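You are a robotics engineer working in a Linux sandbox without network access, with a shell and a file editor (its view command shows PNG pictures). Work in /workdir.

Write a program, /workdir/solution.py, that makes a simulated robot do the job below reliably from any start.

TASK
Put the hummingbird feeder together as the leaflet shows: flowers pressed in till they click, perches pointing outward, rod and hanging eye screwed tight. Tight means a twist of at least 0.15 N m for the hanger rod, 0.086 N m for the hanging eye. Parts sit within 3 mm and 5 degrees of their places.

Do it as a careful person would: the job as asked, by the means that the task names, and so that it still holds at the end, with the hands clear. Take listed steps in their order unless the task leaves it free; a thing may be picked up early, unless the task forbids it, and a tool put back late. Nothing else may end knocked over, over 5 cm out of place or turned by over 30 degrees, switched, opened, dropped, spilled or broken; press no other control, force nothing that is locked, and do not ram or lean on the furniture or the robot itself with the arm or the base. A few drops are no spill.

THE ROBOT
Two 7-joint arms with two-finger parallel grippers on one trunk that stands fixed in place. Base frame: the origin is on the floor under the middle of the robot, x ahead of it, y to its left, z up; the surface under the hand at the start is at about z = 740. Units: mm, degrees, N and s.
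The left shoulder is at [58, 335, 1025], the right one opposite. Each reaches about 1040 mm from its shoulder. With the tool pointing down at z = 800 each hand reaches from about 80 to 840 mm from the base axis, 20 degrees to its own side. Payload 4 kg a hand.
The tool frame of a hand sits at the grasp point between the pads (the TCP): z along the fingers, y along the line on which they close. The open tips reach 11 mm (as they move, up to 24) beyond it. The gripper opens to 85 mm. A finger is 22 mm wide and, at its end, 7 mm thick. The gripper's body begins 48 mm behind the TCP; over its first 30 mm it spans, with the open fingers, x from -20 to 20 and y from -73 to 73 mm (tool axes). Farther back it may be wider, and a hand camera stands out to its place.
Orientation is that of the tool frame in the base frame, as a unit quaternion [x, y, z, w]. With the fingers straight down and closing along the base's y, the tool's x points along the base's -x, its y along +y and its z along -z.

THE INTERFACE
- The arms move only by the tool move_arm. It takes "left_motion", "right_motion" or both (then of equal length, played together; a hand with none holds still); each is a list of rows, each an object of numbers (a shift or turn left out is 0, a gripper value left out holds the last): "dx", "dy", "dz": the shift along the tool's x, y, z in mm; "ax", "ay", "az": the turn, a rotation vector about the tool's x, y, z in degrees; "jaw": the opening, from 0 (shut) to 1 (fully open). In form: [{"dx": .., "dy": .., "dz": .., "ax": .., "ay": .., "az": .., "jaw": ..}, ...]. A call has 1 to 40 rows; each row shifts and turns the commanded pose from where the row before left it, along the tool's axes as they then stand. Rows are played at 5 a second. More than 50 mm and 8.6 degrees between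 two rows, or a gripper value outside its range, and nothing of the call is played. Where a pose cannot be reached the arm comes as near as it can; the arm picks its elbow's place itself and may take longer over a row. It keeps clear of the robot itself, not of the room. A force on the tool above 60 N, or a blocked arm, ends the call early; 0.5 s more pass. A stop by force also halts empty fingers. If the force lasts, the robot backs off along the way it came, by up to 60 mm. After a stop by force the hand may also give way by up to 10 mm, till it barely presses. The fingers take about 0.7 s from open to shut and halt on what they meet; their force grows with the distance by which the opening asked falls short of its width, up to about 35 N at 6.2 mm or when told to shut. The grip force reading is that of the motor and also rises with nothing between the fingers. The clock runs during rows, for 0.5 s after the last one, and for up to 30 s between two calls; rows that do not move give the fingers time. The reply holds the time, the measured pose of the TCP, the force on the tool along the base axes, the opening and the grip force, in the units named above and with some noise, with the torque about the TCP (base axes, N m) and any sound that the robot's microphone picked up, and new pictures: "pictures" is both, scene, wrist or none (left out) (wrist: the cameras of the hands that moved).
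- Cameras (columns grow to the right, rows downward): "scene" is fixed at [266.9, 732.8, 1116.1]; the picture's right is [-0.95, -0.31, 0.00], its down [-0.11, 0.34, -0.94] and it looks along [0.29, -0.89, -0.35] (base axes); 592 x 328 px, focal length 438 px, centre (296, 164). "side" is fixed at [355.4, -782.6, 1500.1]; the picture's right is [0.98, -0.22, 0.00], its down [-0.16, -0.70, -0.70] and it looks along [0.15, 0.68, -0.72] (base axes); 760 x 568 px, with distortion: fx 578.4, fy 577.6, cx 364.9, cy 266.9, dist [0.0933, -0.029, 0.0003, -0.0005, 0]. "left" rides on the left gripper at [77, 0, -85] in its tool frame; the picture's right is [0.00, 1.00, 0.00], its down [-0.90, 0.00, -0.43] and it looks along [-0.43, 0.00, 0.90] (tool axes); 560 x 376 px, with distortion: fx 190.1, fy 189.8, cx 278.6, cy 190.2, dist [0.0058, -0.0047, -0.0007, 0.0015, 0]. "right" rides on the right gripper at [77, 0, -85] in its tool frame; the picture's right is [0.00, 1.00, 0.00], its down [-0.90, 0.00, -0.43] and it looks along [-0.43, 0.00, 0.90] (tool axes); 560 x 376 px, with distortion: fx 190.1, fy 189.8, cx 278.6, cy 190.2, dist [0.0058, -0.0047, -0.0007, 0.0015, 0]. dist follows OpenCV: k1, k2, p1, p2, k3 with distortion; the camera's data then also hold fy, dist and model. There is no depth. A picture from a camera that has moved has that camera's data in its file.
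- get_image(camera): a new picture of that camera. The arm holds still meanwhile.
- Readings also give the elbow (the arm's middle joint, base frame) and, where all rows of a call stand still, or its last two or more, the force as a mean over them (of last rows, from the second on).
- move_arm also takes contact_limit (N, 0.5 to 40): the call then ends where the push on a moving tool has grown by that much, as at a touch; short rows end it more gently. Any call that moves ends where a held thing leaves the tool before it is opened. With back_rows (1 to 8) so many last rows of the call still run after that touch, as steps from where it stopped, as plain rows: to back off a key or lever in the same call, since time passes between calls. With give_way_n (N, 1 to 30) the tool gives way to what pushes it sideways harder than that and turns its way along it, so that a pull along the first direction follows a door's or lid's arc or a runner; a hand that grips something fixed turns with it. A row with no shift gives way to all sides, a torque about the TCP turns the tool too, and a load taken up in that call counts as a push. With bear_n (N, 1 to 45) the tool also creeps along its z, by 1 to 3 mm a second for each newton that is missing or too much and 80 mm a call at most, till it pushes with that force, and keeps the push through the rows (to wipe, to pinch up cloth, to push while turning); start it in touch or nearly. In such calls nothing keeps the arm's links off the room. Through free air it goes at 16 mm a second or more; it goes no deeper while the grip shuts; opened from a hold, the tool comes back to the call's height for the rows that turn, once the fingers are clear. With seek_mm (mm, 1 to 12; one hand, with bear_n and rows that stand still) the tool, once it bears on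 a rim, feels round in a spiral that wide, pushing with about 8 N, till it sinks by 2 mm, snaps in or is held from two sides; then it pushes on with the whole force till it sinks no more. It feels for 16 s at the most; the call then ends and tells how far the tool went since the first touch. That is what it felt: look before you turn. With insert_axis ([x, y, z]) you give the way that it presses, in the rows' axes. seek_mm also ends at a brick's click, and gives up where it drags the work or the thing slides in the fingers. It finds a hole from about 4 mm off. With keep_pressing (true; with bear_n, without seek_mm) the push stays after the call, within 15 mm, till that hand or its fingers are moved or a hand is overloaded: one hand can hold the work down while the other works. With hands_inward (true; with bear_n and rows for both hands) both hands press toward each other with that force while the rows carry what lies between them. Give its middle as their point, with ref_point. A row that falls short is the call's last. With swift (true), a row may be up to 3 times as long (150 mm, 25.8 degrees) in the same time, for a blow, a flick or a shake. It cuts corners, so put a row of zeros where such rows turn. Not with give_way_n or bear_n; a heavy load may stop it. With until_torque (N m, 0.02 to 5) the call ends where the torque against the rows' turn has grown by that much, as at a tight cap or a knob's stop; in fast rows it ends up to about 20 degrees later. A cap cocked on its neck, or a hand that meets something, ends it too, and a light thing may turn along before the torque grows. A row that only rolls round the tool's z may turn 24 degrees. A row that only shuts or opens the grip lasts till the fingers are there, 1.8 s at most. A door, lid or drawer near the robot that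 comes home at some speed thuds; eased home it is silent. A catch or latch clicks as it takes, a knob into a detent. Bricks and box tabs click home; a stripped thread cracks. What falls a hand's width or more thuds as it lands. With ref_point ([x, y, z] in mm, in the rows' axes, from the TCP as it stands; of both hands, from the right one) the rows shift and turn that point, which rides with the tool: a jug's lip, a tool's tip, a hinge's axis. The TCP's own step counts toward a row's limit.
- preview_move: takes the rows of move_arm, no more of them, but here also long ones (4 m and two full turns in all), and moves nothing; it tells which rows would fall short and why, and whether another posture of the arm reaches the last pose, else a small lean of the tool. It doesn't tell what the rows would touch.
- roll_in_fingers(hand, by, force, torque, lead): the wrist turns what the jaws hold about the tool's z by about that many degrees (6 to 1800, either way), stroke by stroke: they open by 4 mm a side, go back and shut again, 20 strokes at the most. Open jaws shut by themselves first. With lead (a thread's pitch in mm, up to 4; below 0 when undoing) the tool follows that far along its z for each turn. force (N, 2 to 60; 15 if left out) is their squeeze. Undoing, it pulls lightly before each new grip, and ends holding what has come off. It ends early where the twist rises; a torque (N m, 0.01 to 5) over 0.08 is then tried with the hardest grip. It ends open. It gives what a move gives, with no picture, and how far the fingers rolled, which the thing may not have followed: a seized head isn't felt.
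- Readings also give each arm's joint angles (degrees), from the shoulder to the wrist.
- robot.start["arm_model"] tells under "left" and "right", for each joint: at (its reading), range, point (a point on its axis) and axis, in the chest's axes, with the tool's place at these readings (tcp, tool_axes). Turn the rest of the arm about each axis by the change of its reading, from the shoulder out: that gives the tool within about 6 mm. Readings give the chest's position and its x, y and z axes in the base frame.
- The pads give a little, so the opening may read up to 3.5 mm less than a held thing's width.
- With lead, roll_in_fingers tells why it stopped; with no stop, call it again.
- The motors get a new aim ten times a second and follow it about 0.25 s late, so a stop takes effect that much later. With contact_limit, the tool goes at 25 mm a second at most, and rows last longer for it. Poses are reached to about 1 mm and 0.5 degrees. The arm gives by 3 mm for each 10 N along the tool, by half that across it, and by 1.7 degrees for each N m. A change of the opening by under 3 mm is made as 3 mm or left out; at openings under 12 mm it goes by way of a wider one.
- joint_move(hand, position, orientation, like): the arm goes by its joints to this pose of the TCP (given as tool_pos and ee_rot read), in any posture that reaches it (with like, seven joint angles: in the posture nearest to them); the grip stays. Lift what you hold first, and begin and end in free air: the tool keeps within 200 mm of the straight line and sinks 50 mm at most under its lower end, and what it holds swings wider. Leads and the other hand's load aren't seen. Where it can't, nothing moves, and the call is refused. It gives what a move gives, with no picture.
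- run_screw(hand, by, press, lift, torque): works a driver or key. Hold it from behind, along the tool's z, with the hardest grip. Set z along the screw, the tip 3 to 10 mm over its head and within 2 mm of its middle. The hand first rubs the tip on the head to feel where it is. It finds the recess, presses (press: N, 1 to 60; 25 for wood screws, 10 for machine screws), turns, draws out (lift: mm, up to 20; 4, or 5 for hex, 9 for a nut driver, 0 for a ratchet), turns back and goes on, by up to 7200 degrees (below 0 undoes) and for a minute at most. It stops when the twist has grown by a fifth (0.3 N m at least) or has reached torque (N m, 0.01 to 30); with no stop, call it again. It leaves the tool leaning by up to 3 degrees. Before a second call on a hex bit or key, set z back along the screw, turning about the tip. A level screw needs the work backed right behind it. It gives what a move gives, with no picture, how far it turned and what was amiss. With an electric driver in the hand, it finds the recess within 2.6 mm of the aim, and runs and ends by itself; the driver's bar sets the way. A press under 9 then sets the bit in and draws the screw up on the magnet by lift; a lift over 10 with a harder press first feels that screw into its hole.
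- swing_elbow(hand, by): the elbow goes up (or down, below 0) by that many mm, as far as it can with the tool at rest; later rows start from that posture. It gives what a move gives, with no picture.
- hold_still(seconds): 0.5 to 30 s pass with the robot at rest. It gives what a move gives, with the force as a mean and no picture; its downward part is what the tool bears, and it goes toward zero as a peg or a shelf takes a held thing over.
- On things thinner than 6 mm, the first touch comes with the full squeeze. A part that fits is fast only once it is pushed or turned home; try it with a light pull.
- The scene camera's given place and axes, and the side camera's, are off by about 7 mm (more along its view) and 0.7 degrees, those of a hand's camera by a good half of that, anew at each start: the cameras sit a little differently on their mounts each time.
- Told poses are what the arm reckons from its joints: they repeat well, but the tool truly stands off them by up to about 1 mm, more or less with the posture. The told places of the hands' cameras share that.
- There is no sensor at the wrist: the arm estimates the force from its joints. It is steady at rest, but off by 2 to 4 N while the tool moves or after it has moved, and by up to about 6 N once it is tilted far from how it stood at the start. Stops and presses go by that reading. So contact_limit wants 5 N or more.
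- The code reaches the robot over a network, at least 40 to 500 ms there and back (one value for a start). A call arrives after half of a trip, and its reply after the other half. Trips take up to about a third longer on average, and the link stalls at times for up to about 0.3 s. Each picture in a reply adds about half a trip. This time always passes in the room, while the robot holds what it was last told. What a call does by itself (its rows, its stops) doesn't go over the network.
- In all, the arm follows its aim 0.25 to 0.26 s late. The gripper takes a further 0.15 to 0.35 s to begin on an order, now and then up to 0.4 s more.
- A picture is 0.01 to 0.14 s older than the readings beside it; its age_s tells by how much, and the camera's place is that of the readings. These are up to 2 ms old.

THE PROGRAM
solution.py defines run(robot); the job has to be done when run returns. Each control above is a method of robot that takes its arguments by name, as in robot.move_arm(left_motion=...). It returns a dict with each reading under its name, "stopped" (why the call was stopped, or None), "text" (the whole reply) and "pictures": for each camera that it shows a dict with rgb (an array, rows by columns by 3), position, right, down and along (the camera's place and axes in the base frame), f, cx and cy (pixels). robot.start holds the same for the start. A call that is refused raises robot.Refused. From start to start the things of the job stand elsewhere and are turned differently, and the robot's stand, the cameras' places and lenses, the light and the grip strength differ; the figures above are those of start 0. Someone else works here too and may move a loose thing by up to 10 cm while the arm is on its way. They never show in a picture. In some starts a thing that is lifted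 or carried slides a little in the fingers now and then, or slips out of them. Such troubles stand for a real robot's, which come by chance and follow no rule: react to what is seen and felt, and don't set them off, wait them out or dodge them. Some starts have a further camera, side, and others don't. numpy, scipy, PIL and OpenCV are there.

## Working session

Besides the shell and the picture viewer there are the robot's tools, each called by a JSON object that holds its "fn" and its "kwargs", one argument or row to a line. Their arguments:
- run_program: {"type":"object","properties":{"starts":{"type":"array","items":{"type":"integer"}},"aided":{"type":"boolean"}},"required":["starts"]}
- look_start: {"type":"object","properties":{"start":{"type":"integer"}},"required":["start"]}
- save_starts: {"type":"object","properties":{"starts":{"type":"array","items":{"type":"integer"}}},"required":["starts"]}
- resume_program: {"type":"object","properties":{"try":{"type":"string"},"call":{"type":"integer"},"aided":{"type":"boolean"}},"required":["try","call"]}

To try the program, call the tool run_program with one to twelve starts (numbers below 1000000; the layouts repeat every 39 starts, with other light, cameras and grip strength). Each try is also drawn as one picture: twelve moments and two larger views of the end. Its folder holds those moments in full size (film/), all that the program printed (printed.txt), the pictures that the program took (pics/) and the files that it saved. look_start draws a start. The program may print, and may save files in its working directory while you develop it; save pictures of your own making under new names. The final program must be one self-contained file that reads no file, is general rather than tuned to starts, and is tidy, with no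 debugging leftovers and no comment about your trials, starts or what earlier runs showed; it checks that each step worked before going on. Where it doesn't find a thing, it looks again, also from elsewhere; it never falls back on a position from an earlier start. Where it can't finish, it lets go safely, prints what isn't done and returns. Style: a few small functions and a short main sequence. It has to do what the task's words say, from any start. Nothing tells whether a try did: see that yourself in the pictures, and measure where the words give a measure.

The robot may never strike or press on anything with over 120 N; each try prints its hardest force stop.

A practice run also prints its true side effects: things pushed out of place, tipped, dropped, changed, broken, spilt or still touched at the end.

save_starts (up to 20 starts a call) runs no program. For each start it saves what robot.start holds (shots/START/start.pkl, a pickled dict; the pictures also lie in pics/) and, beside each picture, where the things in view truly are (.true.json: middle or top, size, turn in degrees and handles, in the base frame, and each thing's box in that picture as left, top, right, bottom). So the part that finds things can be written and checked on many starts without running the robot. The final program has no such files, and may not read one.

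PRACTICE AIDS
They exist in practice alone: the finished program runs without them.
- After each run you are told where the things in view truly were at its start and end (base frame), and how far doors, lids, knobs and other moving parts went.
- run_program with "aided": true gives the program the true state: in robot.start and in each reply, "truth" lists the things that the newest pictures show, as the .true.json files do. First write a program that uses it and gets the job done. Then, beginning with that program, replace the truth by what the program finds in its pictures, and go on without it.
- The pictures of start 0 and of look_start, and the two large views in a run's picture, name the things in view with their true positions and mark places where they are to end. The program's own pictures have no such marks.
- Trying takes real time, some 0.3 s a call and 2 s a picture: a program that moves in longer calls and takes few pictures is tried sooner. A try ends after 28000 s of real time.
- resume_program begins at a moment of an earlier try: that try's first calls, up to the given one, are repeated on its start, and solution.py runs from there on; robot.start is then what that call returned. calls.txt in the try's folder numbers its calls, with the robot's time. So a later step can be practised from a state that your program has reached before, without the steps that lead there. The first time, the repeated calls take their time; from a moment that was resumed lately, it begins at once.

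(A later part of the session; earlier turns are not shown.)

{"fn": "run_program", "kwargs": {
  "starts": [16,18,19,24,29,38],
  "aided": true
}}

```text
start 16: the program ran to its end; ended at 31 s after 13 calls; force stops 0; side effects: none; picture: runs/013_start16/film.png
truly, at the start (base frame, mm): nectar bowl middle [535.0, 10.0, 778.0], turned 89.0 degrees; feeder cover middle [516.0, 220.0, 754.0], turned -125.0 degrees; green perch middle [406.0, -87.0, 748.0], turned 60.0 degrees; green perch middle [817.0, -292.0, 748.0], turned -97.0 degrees; green perch middle [278.0, -233.0, 748.0], turned 68.0 degrees; green perch middle [575.0, -189.0, 748.0], turned 86.0 degrees; sealing washer middle [675.0, 93.0, 744.0], turned 92.0 degrees; ant moat middle [569.0, 418.0, 755.0], turned 63.0 degrees; feeder flower middle [729.0, -196.0, 750.0], turned 146.0 degrees; feeder flower middle [632.0, -197.0, 750.0], turned -145.0 degrees; feeder flower middle [361.0, -408.0, 750.0], turned 51.0 degrees; feeder flower middle [595.0, -330.0, 750.0], turned 130.0 degrees; hanger rod middle [760.0, 343.0, 804.0], turned -78.0 degrees; hanging eye middle [699.0, -104.0, 752.0], turned -36.0 degrees; feeder leaflet middle [888.0, 9.0, 873.0], turned -91.0 degrees
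truly, at the end (base frame, mm): nectar bowl middle [535.0, 10.0, 778.0], turned 89.0 degrees; feeder cover middle [516.0, 220.0, 754.0], turned -125.0 degrees; green perch middle [406.0, -87.0, 748.0], turned 60.0 degrees; green perch middle [817.0, -292.0, 748.0], turned -97.0 degrees; green perch middle [278.0, -233.0, 748.0], turned 68.0 degrees; green perch middle [575.0, -189.0, 748.0], turned 86.0 degrees; sealing washer middle [675.0, 93.0, 744.0], turned 92.0 degrees; ant moat middle [569.0, 418.0, 755.0], turned 63.0 degrees; feeder flower middle [729.0, -196.0, 750.0], turned 146.0 degrees; feeder flower middle [632.0, -197.0, 750.0], turned -145.0 degrees; feeder flower middle [361.0, -408.0, 750.0], turned 51.0 degrees; feeder flower middle [595.0, -330.0, 750.0], turned 130.0 degrees; hanger rod middle [760.0, 343.0, 804.0], turned -78.0 degrees; hanging eye middle [699.0, -104.0, 752.0], turned -36.0 degrees; feeder leaflet middle [888.0, 9.0, 873.0], turned -91.0 degrees
[2.0] l view: p=[689.9 400.1 929. ] err=[0.22 0.17 0.97 0.12 0.01 0.03] gap=85.2 F=[ 2.5 -1.   0.5] T=[0.11, 0.43, -0.02] gf=0.1 
[-22.0, 46.4, -33.0, 65.9, 27.0, 64.4, 149.1]
[4.1] l view: p=[380.  480.  990.3] err=[ 0.    0.   -0.3   0.25 -0.03 -0.11] gap=85.2 F=[ 0.8  0.3 -0.5] T=[-0.11, 0.18, -0.08] gf=0.1 
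[-55.9, 12.9, -36.8, 105.6, 8.3, 64.1, 156.8]
[6.4] r view: p=[ 689.7 -400.7  930.4] err=[-0.04 -0.74 -0.43  0.08 -0.03 -0.27] gap=85.2 F=[ 0.9  0.6 -1.2] T=[-0.02, 0.04, -0.09] gf=0.0 
[-19.4, 45.1, -26.9, 66.0, 21.9, 63.5, 152.4]
[8.6] r view: p=[ 380.2 -480.4  990.5] err=[-0.41 -0.18 -0.5  -0.29 -0.14  0.1 ] gap=85.2 F=[2.3 1.  1.1] T=[0.04, 0.35, 0.11] gf=0.0 
[-49.4, 11.7, -28.6, 105.8, 6.1, 63.8, 159.3]
[10.8] l view: p=[519.5 119.8 919.7] err=[ 0.46 -0.28  0.3  -0.12 -0.1  -0.07] gap=85.2 F=[ 0.1 -0.8  0.2] T=[0.08, 0.04, -0.01] gf=0.1 
[-1.0, 40.6, -44.8, 84.4, 29.9, 67.3, 141.4]
[13.0] l view: p=[519.8 119.8 920.1] err=[ 0.22  0.18 -0.1  -0.15  0.33  0.05] gap=85.2 F=[ 0.   0.2 -0.1] T=[-0.07, 0.05, -0.02] gf=0.0 
[42.4, 34.7, 29.8, 86.2, -18.6, 64.1, 86.3]
[15.5] l view: p=[520.2 120.1 919.4] err=[ 0.2  -0.1   0.6  -0.23  0.    0.06] gap=85.2 F=[ 0.5  0.1 -0.6] T=[-0.08, 0.07, -0.02] gf=0.0 
[60.6, 47.1, 68.3, 86.9, -44.6, 76.5, 12.1]
[18.1] l view: p=[519.9 120.2 919.4] err=[ 0.21 -0.08  0.6  -0.25  0.07 -0.  ] gap=85.2 F=[ 0.4  0.2 -0.5] T=[-0.11, 0.12, -0.08] gf=0.1 
[64.7, 59.1, 88.1, 87.2, -59.0, 89.6, -73.0]
[23.2] r view: p=[ 520.  -119.   919.9] err=[-0.18  0.98  0.1   0.12 -0.1  -0.02] gap=85.2 F=[ 0.8 -1.3  0.4] T=[0.11, 0.06, 0.17] gf=0.0 
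[2.0, 38.9, -38.9, 84.3, 25.7, 65.9, 144.8]
[25.4] r view: p=[ 520.1 -120.1  919.4] err=[-0.11  0.09  0.6  -0.15 -0.17  0.14] gap=85.2 F=[1.2 0.6 0.9] T=[-0.07, 0.24, 0.12] gf=0.0 
[45.9, 35.7, 35.4, 86.4, -21.7, 64.7, 88.6]
[27.8] r view: p=[ 519.3 -120.   919.7] err=[-0.7  -0.    0.3  -0.    0.23  0.08] gap=85.2 F=[1.4 1.3 0.9] T=[-0.07, 0.24, 0.01] gf=0.0 
[62.5, 49.7, 73.6, 87.3, -48.2, 79.1, 14.7]
[30.5] r view: p=[ 520.  -119.8  919.9] err=[-0.2   0.02  0.1   0.18  0.32 -0.3 ] gap=85.2 F=[0.8 0.1 0.7] T=[-0.07, 0.12, 0.18] gf=0.0 
[64.9, 61.7, 91.8, 87.1, -61.6, 92.6, -71.4]

start 18: the program ran to its end; ended at 32 s after 13 calls; force stops 0; side effects: none; picture: runs/013_start18/film.png
truly, at the start (base frame, mm): nectar bowl middle [456.0, -105.0, 778.0], turned 147.0 degrees; feeder cover middle [672.0, 165.0, 754.0], turned -14.0 degrees; green perch middle [493.0, -493.0, 748.0], turned -117.0 degrees; green perch middle [644.0, -264.0, 748.0], turned 148.0 degrees; green perch middle [634.0, -532.0, 748.0], turned 34.0 degrees; green perch middle [649.0, -443.0, 748.0], turned -16.0 degrees; sealing washer middle [662.0, 350.0, 744.0], turned 153.0 degrees; ant moat middle [743.0, 342.0, 755.0], turned 59.0 degrees; feeder flower middle [551.0, -281.0, 756.0], turned -159.0 degrees; feeder flower middle [635.0, -334.0, 750.0], turned 115.0 degrees; feeder flower middle [691.0, -328.0, 750.0], turned -51.0 degrees; feeder flower middle [567.0, -473.0, 750.0], turned 50.0 degrees; hanger rod middle [587.0, 352.0, 804.0], turned -57.0 degrees; hanging eye middle [672.0, -80.0, 752.0], turned 109.0 degrees
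truly, at the end (base frame, mm): nectar bowl middle [456.0, -105.0, 778.0], turned 147.0 degrees; feeder cover middle [672.0, 165.0, 754.0], turned -14.0 degrees; green perch middle [493.0, -493.0, 748.0], turned -117.0 degrees; green perch middle [644.0, -264.0, 748.0], turned 148.0 degrees; green perch middle [634.0, -532.0, 748.0], turned 34.0 degrees; green perch middle [649.0, -443.0, 748.0], turned -16.0 degrees; sealing washer middle [662.0, 350.0, 744.0], turned 153.0 degrees; ant moat middle [743.0, 342.0, 755.0], turned 59.0 degrees; feeder flower middle [551.0, -281.0, 756.0], turned -159.0 degrees; feeder flower middle [635.0, -334.0, 750.0], turned 115.0 degrees; feeder flower middle [691.0, -328.0, 750.0], turned -51.0 degrees; feeder flower middle [567.0, -473.0, 750.0], turned 50.0 degrees; hanger rod middle [587.0, 352.0, 804.0], turned -57.0 degrees; hanging eye middle [672.0, -80.0, 752.0], turned 109.0 degrees
[2.3] l view: p=[690.2 399.7 930.2] err=[-0.11 -0.36 -0.17 -0.08 -0.03  0.28] gap=85.2 F=[ 2.  -0.2 -0.9] T=[0.01, 0.45, -0.08] gf=0.1 
[-12.8, 43.1, -13.0, 66.2, 10.5, 61.7, 159.2]
[4.5] l view: p=[380.  479.1 989.6] err=[ 0.57 -0.7   0.4   0.14  0.29 -0.14] gap=85.2 F=[ 0.8 -0.6  0.8] T=[0.1, 0.23, 0.14] gf=0.0 
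[-33.6, 10.4, -9.7, 106.2, 1.7, 63.8, 163.8]
[6.9] r view: p=[ 689.5 -400.9  929.9] err=[ 0.16 -1.02  0.03  0.04  0.09  0.31] gap=85.2 F=[2.2 0.5 1.5] T=[0.11, 0.32, -0.07] gf=0.0 
[-20.0, 45.4, -28.3, 66.0, 23.1, 63.7, 151.1]
[9.1] r view: p=[ 379.6 -480.4  990.4] err=[ 0.06 -0.56 -0.4   0.22 -0.08 -0.15] gap=85.2 F=[1.7 0.  1.1] T=[0.07, 0.2, -0.08] gf=0.1 
[-50.8, 12.0, -30.6, 105.8, 7.0, 64.0, 158.4]
[11.7] l view: p=[520.4 119.5 920. ] err=[-0.48 -0.42  0.   -0.22  0.13  0.2 ] gap=85.2 F=[ 0.2 -1.3  0.3] T=[0.15, 0.01, -0.02] gf=0.1 
[9.1, 35.8, -25.8, 84.4, 16.6, 63.7, 152.3]
[14.1] l view: p=[520.6 119.6 919.6] err=[ 0.34 -0.63  0.4  -0.15  0.17  0.14] gap=85.2 F=[ 0.5 -0.7  0.1] T=[0.02, 0.1, 0.03] gf=0.0 
[52.6, 39.3, 48.9, 86.3, -31.1, 68.8, 96.6]
[16.7] l view: p=[520.3 119.6 919.8] err=[0.3  0.4  0.2  0.23 0.11 0.21] gap=85.2 F=[ 2.1  0.6 -0.4] T=[-0.09, 0.17, 0.03] gf=0.0 
[64.7, 59.9, 89.2, 87.0, -59.8, 90.7, 22.6]
[19.6] l view: p=[520.4 119.4 919.6] err=[-0.63  0.35  0.4   0.16  0.01 -0.07] gap=85.2 F=[ 1.2 -1.4  1.1] T=[0.33, 0.08, -0.14] gf=0.0 
[63.8, 69.6, 102.4, 86.7, -69.8, 103.0, -67.4]
[24.2] r view: p=[ 519.  -119.8  919.9] err=[0.95 0.37 0.1  0.23 0.02 0.08] gap=85.2 F=[ 1.9  1.3 -0.4] T=[-0.1, 0.19, -0.07] gf=0.0 
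[1.3, 39.2, -40.3, 84.4, 26.6, 66.3, 143.9]
[26.6] r view: p=[ 519.9 -120.7  919.6] err=[-0.69 -0.16  0.4  -0.08  0.08 -0.04] gap=85.2 F=[ 1.6  0.2 -0.2] T=[0.14, 0.33, 0.11] gf=0.0 
[44.8, 35.3, 33.7, 86.4, -20.9, 64.5, 88.2]
[29.2] r view: p=[ 519.8 -120.6  919.3] err=[-0.2   0.6   0.7  -0.23 -0.    0.06] gap=85.2 F=[ 1.6 -0.3 -0.6] T=[0.15, 0.23, -0.18] gf=0.0 
[62.7, 50.9, 75.3, 87.0, -49.4, 80.5, 15.6]
[32.0] r view: p=[ 519.  -120.4  920. ] err=[ 0.48  0.96  0.    0.09  0.24 -0.16] gap=85.2 F=[ 0.7 -0.2  0.7] T=[0.21, 0.12, -0.07] gf=0.0 
[64.9, 62.6, 93.2, 87.2, -62.6, 93.9, -70.7]

start 19: the program ran to its end; ended at 34 s after 13 calls; force stops 0; side effects: none; picture: runs/013_start19/film.png
truly, at the start (base frame, mm): nectar bowl middle [719.0, -110.0, 778.0], turned -88.0 degrees; feeder cover middle [699.0, 198.0, 754.0], turned 94.0 degrees; green perch middle [501.0, -61.0, 748.0], turned -168.0 degrees; green perch middle [490.0, -154.0, 748.0], turned 88.0 degrees; green perch middle [730.0, -250.0, 748.0], turned -22.0 degrees; green perch middle [589.0, -524.0, 748.0], turned 139.0 degrees; sealing washer middle [464.0, 182.0, 744.0], turned -119.0 degrees; ant moat middle [678.0, 350.0, 755.0], turned 162.0 degrees; feeder flower middle [811.0, -347.0, 750.0], turned -178.0 degrees; feeder flower middle [501.0, -216.0, 750.0], turned 13.0 degrees; feeder flower middle [396.0, -212.0, 750.0], turned -173.0 degrees; feeder flower middle [495.0, -363.0, 750.0], turned 49.0 degrees; hanger rod middle [845.0, 322.0, 804.0], turned -63.0 degrees; hanging eye middle [640.0, -287.0, 752.0], turned 154.0 degrees
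truly, at the end (base frame, mm): nectar bowl middle [719.0, -110.0, 778.0], turned -88.0 degrees; feeder cover middle [699.0, 198.0, 754.0], turned 94.0 degrees; green perch middle [501.0, -61.0, 748.0], turned -168.0 degrees; green perch middle [490.0, -154.0, 748.0], turned 88.0 degrees; green perch middle [730.0, -250.0, 748.0], turned -22.0 degrees; green perch middle [589.0, -524.0, 748.0], turned 139.0 degrees; sealing washer middle [464.0, 182.0, 744.0], turned -119.0 degrees; ant moat middle [678.0, 350.0, 755.0], turned 162.0 degrees; feeder flower middle [811.0, -347.0, 750.0], turned -178.0 degrees; feeder flower middle [501.0, -216.0, 750.0], turned 13.0 degrees; feeder flower middle [396.0, -212.0, 750.0], turned -173.0 degrees; feeder flower middle [495.0, -363.0, 750.0], turned 49.0 degrees; hanger rod middle [845.0, 322.0, 804.0], turned -63.0 degrees; hanging eye middle [640.0, -287.0, 752.0], turned 154.0 degrees; feeder leaflet middle [915.0, 65.0, 873.0], turned -87.0 degrees
[2.4] l view: p=[690.  399.9 929.4] err=[ 0.14 -0.07  0.59  0.04 -0.12  0.17] gap=85.1 F=[1.2 1.4 0.4] T=[-0.2, 0.3, -0.12] gf=0.1 
[-25.0, 48.2, -40.5, 65.9, 33.5, 66.2, 145.3]
[4.8] l view: p=[380.5 479.9 990. ] err=[-0.32 -0.39  0.   -0.14 -0.29  0.1 ] gap=85.1 F=[0.4 1.1 0.1] T=[-0.02, -0.03, -0.08] gf=0.2 
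[-63.6, 14.9, -47.4, 105.5, 12.4, 64.5, 152.6]
[7.2] r view: p=[ 689.8 -400.6  930.4] err=[-0.1  -0.61 -0.42 -0.11  0.12 -0.06] gap=85.1 F=[ 0.3  1.2 -1.8] T=[-0.08, -0.05, -0.11] gf=0.1 
[-25.6, 48.7, -42.1, 65.5, 34.6, 67.1, 144.8]
[9.6] r view: p=[ 380.2 -480.1  990.1] err=[-0.22  0.05 -0.1   0.03 -0.25  0.02] gap=85.1 F=[-0.5  1.5 -2.6] T=[-0.03, 0.03, 0.17] gf=0.0 
[-65.3, 15.4, -49.7, 105.6, 13.1, 64.6, 151.7]
[12.3] l view: p=[520.  119.4 919.3] err=[-0.1  -0.59  0.7  -0.22  0.13 -0.21] gap=85.1 F=[ 0.3 -0.2 -0.2] T=[0.17, -0.01, -0.09] gf=0.0 
[-3.2, 42.8, -50.2, 83.9, 34.0, 69.5, 138.1]
[14.8] l view: p=[520.3 119.7 919.6] err=[ 0.27 -0.32  0.4   0.01  0.16 -0.02] gap=85.1 F=[ 0.5  0.3 -0.3] T=[0.1, 0.23, -0.02] gf=0.0 
[38.2, 33.8, 22.7, 85.9, -14.1, 63.0, 82.4]
[17.5] l view: p=[521.1 120.  919.4] err=[ 1.1   0.    0.6   0.    0.   -0.08] gap=85.1 F=[0.5 1.  0.5] T=[-0.03, 0.06, -0.19] gf=0.0 
[64.5, 60.8, 90.3, 86.9, -60.8, 91.8, 22.8]
[20.5] l view: p=[520.4 119.7 918.9] err=[-0.33  0.37  1.1  -0.08  0.08 -0.07] gap=85.1 F=[0.1 0.  0.4] T=[0.14, 0.15, -0.06] gf=0.0 
[63.9, 70.4, 103.4, 87.1, -70.5, 103.5, -67.2]
[25.6] r view: p=[ 519.9 -119.5  920.2] err=[ 0.01  0.51 -0.2   0.13 -0.22  0.16] gap=85.1 F=[-0.2  1.3 -2.6] T=[-0.04, -0.07, 0.15] gf=0.1 
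[-3.8, 43.0, -51.3, 84.2, 34.8, 69.4, 137.5]
[28.2] r view: p=[ 521.  -120.   919.9] err=[-0.09  1.    0.1   0.08 -0.08  0.13] gap=85.1 F=[ 1.2  1.  -0.2] T=[0.0, 0.24, 0.09] gf=0.0 
[37.3, 33.8, 21.1, 85.6, -12.9, 63.1, 81.2]
[30.7] r view: p=[ 520.8 -120.2  920. ] err=[0.8  0.2  0.   0.   0.   0.15] gap=85.1 F=[ 0.7  0.3 -1.1] T=[-0.02, 0.12, 0.12] gf=0.0 
[64.5, 60.0, 89.4, 86.8, -60.0, 91.0, 22.3]
[33.8] r view: p=[ 520.7 -120.5  919.3] err=[ 0.44 -0.74  0.7   0.16 -0.01  0.35] gap=85.1 F=[-1.3  1.7 -0.7] T=[-0.29, -0.21, 0.0] gf=0.0 
[64.0, 69.9, 102.9, 87.2, -70.0, 102.8, -67.5]

start 24: the program ran to its end; ended at 31 s after 13 calls; force stops 0; side effects: none; picture: runs/013_start24/film.png
truly, at the start (base frame, mm): nectar bowl middle [507.0, -100.0, 778.0], turned -2.0 degrees; feeder cover middle [368.0, 185.0, 754.0], turned 5.0 degrees; green perch middle [636.0, -258.0, 748.0], turned -66.0 degrees; green perch middle [558.0, -220.0, 748.0], turned 162.0 degrees; green perch middle [582.0, -363.0, 748.0], turned -46.0 degrees; green perch middle [582.0, -620.0, 748.0], turned 90.0 degrees; sealing washer middle [707.0, -36.0, 744.0], turned 23.0 degrees; ant moat middle [533.0, 248.0, 755.0], turned 19.0 degrees; feeder flower middle [638.0, -84.0, 750.0], turned -14.0 degrees; feeder flower middle [356.0, -369.0, 750.0], turned 146.0 degrees; feeder flower middle [716.0, -214.0, 750.0], turned 4.0 degrees; feeder flower middle [624.0, -476.0, 750.0], turned -11.0 degrees; hanger rod middle [600.0, 222.0, 804.0], turned -103.0 degrees; hanging eye middle [450.0, -398.0, 748.0], turned -54.0 degrees
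truly, at the end (base frame, mm): nectar bowl middle [507.0, -100.0, 778.0], turned -2.0 degrees; feeder cover middle [368.0, 185.0, 754.0], turned 5.0 degrees; green perch middle [636.0, -258.0, 748.0], turned -66.0 degrees; green perch middle [558.0, -220.0, 748.0], turned 162.0 degrees; green perch middle [582.0, -363.0, 748.0], turned -46.0 degrees; green perch middle [582.0, -620.0, 748.0], turned 90.0 degrees; sealing washer middle [707.0, -36.0, 744.0], turned 23.0 degrees; ant moat middle [533.0, 248.0, 755.0], turned 19.0 degrees; feeder flower middle [638.0, -84.0, 750.0], turned -14.0 degrees; feeder flower middle [356.0, -369.0, 750.0], turned 146.0 degrees; feeder flower middle [716.0, -214.0, 750.0], turned 4.0 degrees; feeder flower middle [624.0, -476.0, 750.0], turned -11.0 degrees; hanger rod middle [600.0, 222.0, 804.0], turned -103.0 degrees; hanging eye middle [450.0, -398.0, 748.0], turned -54.0 degrees; feeder leaflet middle [917.0, -110.0, 873.0], turned -89.0 degrees
[2.6] l view: p=[690.7 399.6 930.1] err=[-0.52 -0.63  0.02 -0.11  0.08  0.2 ] gap=85.3 F=[1.1 1.2 1.4] T=[-0.22, 0.06, 0.0] gf=0.1 
[-11.2, 42.9, -9.7, 66.2, 7.8, 61.6, 160.8]
[4.7] l view: p=[379.8 479.2 990.6] err=[ 0.66 -0.49 -0.6   0.08 -0.22  0.07] gap=85.3 F=[ 0.7 -0.4  0.7] T=[0.08, -0.01, 0.02] gf=0.0 
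[-30.0, 9.8, -5.5, 106.6, 1.0, 63.5, 164.7]
[6.9] r view: p=[ 689.4 -400.5  929.4] err=[ 0.47 -0.71  0.5  -0.24  0.04 -0.02] gap=85.3 F=[-0.6  0.   0.7] T=[0.1, 0.16, -0.03] gf=0.0 
[-31.5, 55.4, -61.2, 65.4, 51.3, 74.0, 136.2]
[9.0] r view: p=[ 379.7 -480.2  990. ] err=[ 0.11 -0.34  0.   -0.07  0.15 -0.17] gap=85.3 F=[ 1.1 -0.3  0. ] T=[0.12, 0.48, -0.19] gf=0.0 
[-80.3, 29.8, -80.0, 105.0, 30.8, 72.0, 132.3]
[11.5] l view: p=[520.4 119.1 919.9] err=[-0.55 -0.82  0.1  -0.11  0.01  0.27] gap=85.3 F=[-0.8  1.1  0.6] T=[-0.15, -0.17, -0.04] gf=0.0 
[10.7, 35.2, -22.9, 84.5, 14.6, 63.1, 154.0]
[13.8] l view: p=[520.1 119.1 919.4] err=[ 0.89 -0.18  0.6  -0.08 -0.08 -0.22] gap=85.3 F=[-0.8  0.2  1.3] T=[-0.02, -0.22, -0.01] gf=0.0 
[54.0, 40.1, 51.2, 86.4, -32.4, 69.4, 97.3]
[16.3] l view: p=[520.1 119.4 919.4] err=[ 0.1   0.6   0.6   0.23  0.23 -0.05] gap=85.3 F=[-0.5 -0.7  1. ] T=[0.04, -0.16, 0.07] gf=0.1 
[64.8, 58.9, 87.7, 87.0, -58.7, 89.3, 21.6]
[19.1] l view: p=[520.3 119.6 919.4] err=[-0.42  0.27  0.6  -0.08  0.08  0.05] gap=85.3 F=[-0.8  1.6  2. ] T=[-0.26, -0.28, 0.02] gf=0.0 
[64.2, 69.0, 101.6, 87.0, -69.1, 101.7, -67.6]
[23.8] r view: p=[ 520.4 -120.2  919.5] err=[-0.36 -0.26  0.5  -0.12  0.1   0.01] gap=85.3 F=[0.3 0.3 0.5] T=[-0.06, 0.28, 0.17] gf=0.0 
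[-9.2, 50.3, -66.6, 83.8, 46.5, 76.4, 129.0]
[26.0] r view: p=[ 520.4 -120.3  920.3] err=[-0.33  0.37 -0.3   0.07  0.25 -0.02] gap=85.3 F=[-0.9  1.7 -0.1] T=[-0.22, 0.03, -0.11] gf=0.1 
[27.5, 32.9, 5.3, 85.4, -3.5, 62.0, 73.5]
[28.3] r view: p=[ 519.9 -120.5  919.4] err=[-0.1   0.5   0.6   0.11  0.11 -0.01] gap=85.3 F=[-1.1  1.3 -1. ] T=[-0.23, 0.09, 0.02] gf=0.1 
[63.0, 51.7, 76.7, 87.2, -50.7, 81.3, 16.3]
[31.0] r view: p=[ 519.9 -120.3  919.2] err=[ 0.31  0.07  0.8   0.07 -0.25 -0.05] gap=85.3 F=[ 0.6  1.1 -0.6] T=[-0.24, 0.25, -0.04] gf=0.1 
[64.7, 63.0, 93.7, 87.4, -63.5, 94.5, -70.6]

start 29: the program ran to its end; ended at 34 s after 13 calls; force stops 0; side effects: none; picture: runs/013_start29/film.png
truly, at the start (base frame, mm): nectar bowl middle [735.0, -122.0, 778.0], turned 133.0 degrees; feeder cover middle [758.0, 117.0, 754.0], turned 31.0 degrees; green perch middle [455.0, -166.0, 748.0], turned 174.0 degrees; green perch middle [750.0, -355.0, 748.0], turned 101.0 degrees; green perch middle [538.0, -563.0, 748.0], turned 4.0 degrees; green perch middle [704.0, -576.0, 748.0], turned 105.0 degrees; sealing washer middle [507.0, 280.0, 744.0], turned -50.0 degrees; ant moat middle [427.0, 244.0, 755.0], turned -41.0 degrees; feeder flower middle [426.0, -322.0, 750.0], turned -134.0 degrees; feeder flower middle [680.0, -469.0, 750.0], turned 4.0 degrees; feeder flower middle [427.0, -440.0, 750.0], turned 63.0 degrees; feeder flower middle [737.0, -266.0, 750.0], turned -48.0 degrees; hanger rod middle [698.0, 268.0, 804.0], turned -78.0 degrees; hanging eye middle [787.0, -447.0, 752.0], turned 27.0 degrees
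truly, at the end (base frame, mm): nectar bowl middle [735.0, -122.0, 778.0], turned 133.0 degrees; feeder cover middle [758.0, 117.0, 754.0], turned 31.0 degrees; green perch middle [455.0, -166.0, 748.0], turned 174.0 degrees; green perch middle [750.0, -355.0, 748.0], turned 101.0 degrees; green perch middle [538.0, -563.0, 748.0], turned 4.0 degrees; green perch middle [704.0, -576.0, 748.0], turned 105.0 degrees; sealing washer middle [507.0, 280.0, 744.0], turned -50.0 degrees; ant moat middle [427.0, 244.0, 755.0], turned -41.0 degrees; feeder flower middle [426.0, -322.0, 750.0], turned -134.0 degrees; feeder flower middle [680.0, -469.0, 750.0], turned 4.0 degrees; feeder flower middle [427.0, -440.0, 750.0], turned 63.0 degrees; feeder flower middle [737.0, -266.0, 750.0], turned -48.0 degrees; hanger rod middle [698.0, 268.0, 804.0], turned -78.0 degrees; hanging eye middle [787.0, -447.0, 752.0], turned 27.0 degrees
[2.1] l view: p=[690.3 399.8 929.4] err=[-0.1  -0.27  0.64 -0.08 -0.03  0.27] gap=85.2 F=[ 0.   2.2 -2.5] T=[-0.4, -0.02, -0.11] gf=0.1 
[-24.1, 47.9, -38.7, 65.7, 32.0, 66.0, 146.4]
[4.5] l view: p=[380.5 479.8 989.3] err=[-0.26 -0.47  0.7   0.04 -0.11  0.26] gap=85.2 F=[ 0.3 -0.5 -0.7] T=[0.24, -0.01, -0.14] gf=0.0 
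[-61.7, 14.5, -44.9, 105.6, 11.4, 64.4, 153.8]
[7.0] r view: p=[ 690.1 -400.3  929.6] err=[-0.13 -0.26  0.42  0.06 -0.14 -0.24] gap=85.2 F=[ 0.  -0.5  0.3] T=[0.24, -0.15, 0.21] gf=0.0 
[-31.2, 55.0, -60.3, 65.5, 50.8, 73.6, 136.6]
[9.4] r view: p=[ 379.5 -480.   989.4] err=[ 0.39 -0.32  0.6  -0.11  0.04  0.08] gap=85.2 F=[ 1.1 -1.   0.2] T=[0.25, 0.22, 0.18] gf=0.0 
[-79.9, 28.7, -78.7, 105.2, 29.8, 71.2, 133.1]
[12.0] l view: p=[519.9 119.4 919.6] err=[-0.01 -0.61  0.4   0.01  0.11  0.06] gap=85.2 F=[ 1.  -0.8 -0.6] T=[0.21, 0.24, 0.01] gf=0.0 
[-2.8, 42.3, -49.1, 84.0, 33.0, 68.9, 139.3]
[14.6] l view: p=[520.  119.5 919.9] err=[ 0.5  -0.04  0.1   0.33  0.15  0.23] gap=85.2 F=[-0.5  0.6 -1.1] T=[-0.09, -0.16, -0.06] gf=0.0 
[39.4, 33.8, 24.3, 86.4, -15.0, 62.7, 83.3]
[17.4] l view: p=[520.  119.4 920. ] err=[0.   0.6  0.   0.   0.11 0.31] gap=85.2 F=[-0.8  0.9 -1.3] T=[-0.24, 0.01, -0.15] gf=0.1 
[61.6, 48.2, 70.6, 87.0, -46.1, 77.6, 13.3]
[20.4] l view: p=[519.9 119.8 919.2] err=[-0.19 -0.12  0.8  -0.32 -0.01  0.02] gap=85.2 F=[ 1.4  1.1 -0.2] T=[-0.21, 0.19, -0.12] gf=0.1 
[64.9, 60.2, 89.6, 87.3, -60.2, 90.8, -72.3]
[25.4] r view: p=[ 519.4 -119.6  919.6] err=[0.52 0.5  0.4  0.   0.   0.18] gap=85.2 F=[-0.5  0.8  0.7] T=[-0.12, -0.02, 0.08] gf=0.0 
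[-9.0, 50.0, -66.1, 83.9, 46.1, 76.1, 129.2]
[27.9] r view: p=[ 520.  -119.9  920.3] err=[ 0.1   0.01 -0.3   0.09 -0.24  0.2 ] gap=85.2 F=[-0.1 -0.9  0.2] T=[0.31, -0.06, 0.07] gf=0.1 
[28.0, 32.9, 5.7, 85.2, -3.4, 62.2, 73.1]
[30.5] r view: p=[ 519.7 -119.9  919.5] err=[-0.3  -0.1   0.5   0.    0.11 -0.29] gap=85.2 F=[-0.3 -0.9  1. ] T=[0.25, -0.13, 0.08] gf=0.0 
[63.2, 51.9, 77.2, 87.2, -50.9, 81.6, 16.7]
[33.5] r view: p=[ 520.  -120.   919.4] err=[ 0.    0.    0.6   0.17  0.15 -0.15] gap=85.2 F=[-0.1  0.6  0.6] T=[0.05, 0.02, 0.06] gf=0.0 
[64.8, 63.5, 94.3, 87.2, -63.6, 94.9, -70.4]

start 38: the program ran to its end; ended at 30 s after 13 calls; force stops 0; side effects: none; picture: runs/013_start38/film.png
truly, at the start (base frame, mm): nectar bowl middle [670.0, 17.0, 778.0], turned -171.0 degrees; feeder cover middle [477.0, 107.0, 754.0], turned 93.0 degrees; green perch middle [597.0, -118.0, 748.0], turned -23.0 degrees; green perch middle [466.0, -127.0, 748.0], turned 49.0 degrees; green perch middle [382.0, -193.0, 748.0], turned -88.0 degrees; green perch middle [619.0, -442.0, 748.0], turned 23.0 degrees; sealing washer middle [458.0, 243.0, 744.0], turned -2.0 degrees; ant moat middle [634.0, 234.0, 755.0], turned -168.0 degrees; feeder flower middle [360.0, -121.0, 750.0], turned -85.0 degrees; feeder flower middle [478.0, -255.0, 748.0], turned -178.0 degrees; feeder flower middle [400.0, -457.0, 750.0], turned -158.0 degrees; feeder flower middle [533.0, -166.0, 750.0], turned 31.0 degrees; hanger rod middle [728.0, 272.0, 804.0], turned -130.0 degrees; hanging eye middle [536.0, -470.0, 752.0], turned 32.0 degrees; feeder leaflet middle [905.0, -99.0, 873.0], turned -95.0 degrees
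truly, at the end (base frame, mm): nectar bowl middle [670.0, 17.0, 778.0], turned -171.0 degrees; feeder cover middle [477.0, 107.0, 754.0], turned 93.0 degrees; green perch middle [597.0, -118.0, 748.0], turned -23.0 degrees; green perch middle [466.0, -127.0, 748.0], turned 49.0 degrees; green perch middle [382.0, -193.0, 748.0], turned -88.0 degrees; green perch middle [619.0, -442.0, 748.0], turned 23.0 degrees; sealing washer middle [458.0, 243.0, 744.0], turned -2.0 degrees; ant moat middle [634.0, 234.0, 755.0], turned -168.0 degrees; feeder flower middle [360.0, -121.0, 750.0], turned -85.0 degrees; feeder flower middle [478.0, -255.0, 748.0], turned -178.0 degrees; feeder flower middle [400.0, -457.0, 750.0], turned -158.0 degrees; feeder flower middle [533.0, -166.0, 750.0], turned 31.0 degrees; hanger rod middle [728.0, 272.0, 804.0], turned -130.0 degrees; hanging eye middle [536.0, -470.0, 752.0], turned 32.0 degrees; feeder leaflet middle [905.0, -99.0, 873.0], turned -95.0 degrees
[2.2] l view: p=[690.4 399.7 929.7] err=[-0.21 -0.41  0.36 -0.24  0.06  0.04] gap=85.1 F=[ 1.8 -0.7 -0.9] T=[0.04, 0.53, -0.01] gf=0.0 
[-15.0, 43.8, -17.8, 66.0, 14.6, 62.3, 156.5]
[4.3] l view: p=[379.9 479.4 990.1] err=[ 0.46 -0.4  -0.1   0.04 -0.11  0.12] gap=85.1 F=[ 1.3 -1.4  1.6] T=[0.29, 0.15, -0.05] gf=0.1 
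[-38.3, 10.5, -15.3, 106.3, 3.0, 63.5, 162.7]
[6.1] r view: p=[ 689.6 -400.8  929.6] err=[ 0.15 -0.91  0.34 -0.08  0.24 -0.04] gap=85.1 F=[-1.4  1.3  0.6] T=[-0.03, -0.1, -0.46] gf=0.1 
[-23.9, 47.7, -37.6, 65.4, 30.7, 66.0, 147.1]
[8.2] r view: p=[ 379.7 -480.4  990. ] err=[-0.02 -0.5   0.    0.04  0.11 -0.09] gap=85.1 F=[-1.6  3.7  0.3] T=[-0.63, -0.17, -0.1] gf=0.1 
[-60.5, 14.2, -43.0, 105.4, 10.6, 64.5, 154.6]
[10.4] l view: p=[520.1 119.8 919.8] err=[-0.13 -0.18  0.2  -0.24 -0.09  0.02] gap=85.1 F=[-1.5  1.2  1.4] T=[-0.23, -0.21, -0.06] gf=0.1 
[6.8, 36.5, -29.8, 84.5, 19.4, 64.1, 149.9]
[12.7] l view: p=[520.4 119.8 919.7] err=[ 0.16 -0.42  0.3   0.08 -0.08  0.03] gap=85.1 F=[-0.5  0.   0.1] T=[-0.16, 0.0, -0.1] gf=0.1 
[50.5, 37.8, 44.2, 86.4, -27.5, 67.0, 93.6]
[15.1] l view: p=[520.  120.1 919.6] err=[-0.   -0.1   0.4   0.11  0.11  0.15] gap=85.1 F=[ 0.1 -0.6  1.5] T=[0.06, 0.1, 0.04] gf=0.0 
[64.5, 57.4, 85.6, 87.1, -57.1, 87.7, 20.8]
[17.8] l view: p=[520.4 119.5 919.7] err=[-0.53  0.36  0.3  -0.08  0.08 -0.02] gap=85.1 F=[-0.4 -0.9 -0.2] T=[0.14, 0.21, 0.02] gf=0.1 
[64.3, 67.8, 100.1, 86.9, -67.9, 100.3, -68.4]
[22.1] r view: p=[ 519.7 -120.5  919.6] err=[ 0.38 -0.44  0.4  -0.11 -0.01 -0.  ] gap=85.1 F=[-0.9  1.5 -0.2] T=[-0.19, -0.06, -0.19] gf=0.0 
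[-2.7, 41.8, -48.2, 84.2, 32.3, 68.4, 139.7]
[24.4] r view: p=[ 520.2 -120.9  919.8] err=[-0.91  0.12  0.2   0.24  0.09  0.2 ] gap=85.1 F=[0.9 0.9 0.7] T=[-0.09, 0.11, -0.09] gf=0.0 
[39.5, 34.1, 25.0, 85.9, -15.6, 63.6, 83.5]
[26.8] r view: p=[ 520.1 -120.7  919.4] err=[ 0.1   0.7   0.6  -0.   -0.11 -0.02] gap=85.1 F=[-2.1  1.   0.8] T=[-0.12, -0.2, -0.11] gf=0.0 
[61.1, 48.0, 69.9, 86.8, -45.7, 77.6, 12.8]
[29.4] r view: p=[ 520.7 -120.9  919.7] err=[ 0.84 -0.78  0.3  -0.25 -0.07  0.25] gap=85.1 F=[-1.   1.3  0.8] T=[-0.17, 0.08, -0.08] gf=0.1 
[64.3, 59.9, 89.0, 86.9, -59.9, 90.9, -72.7]
```

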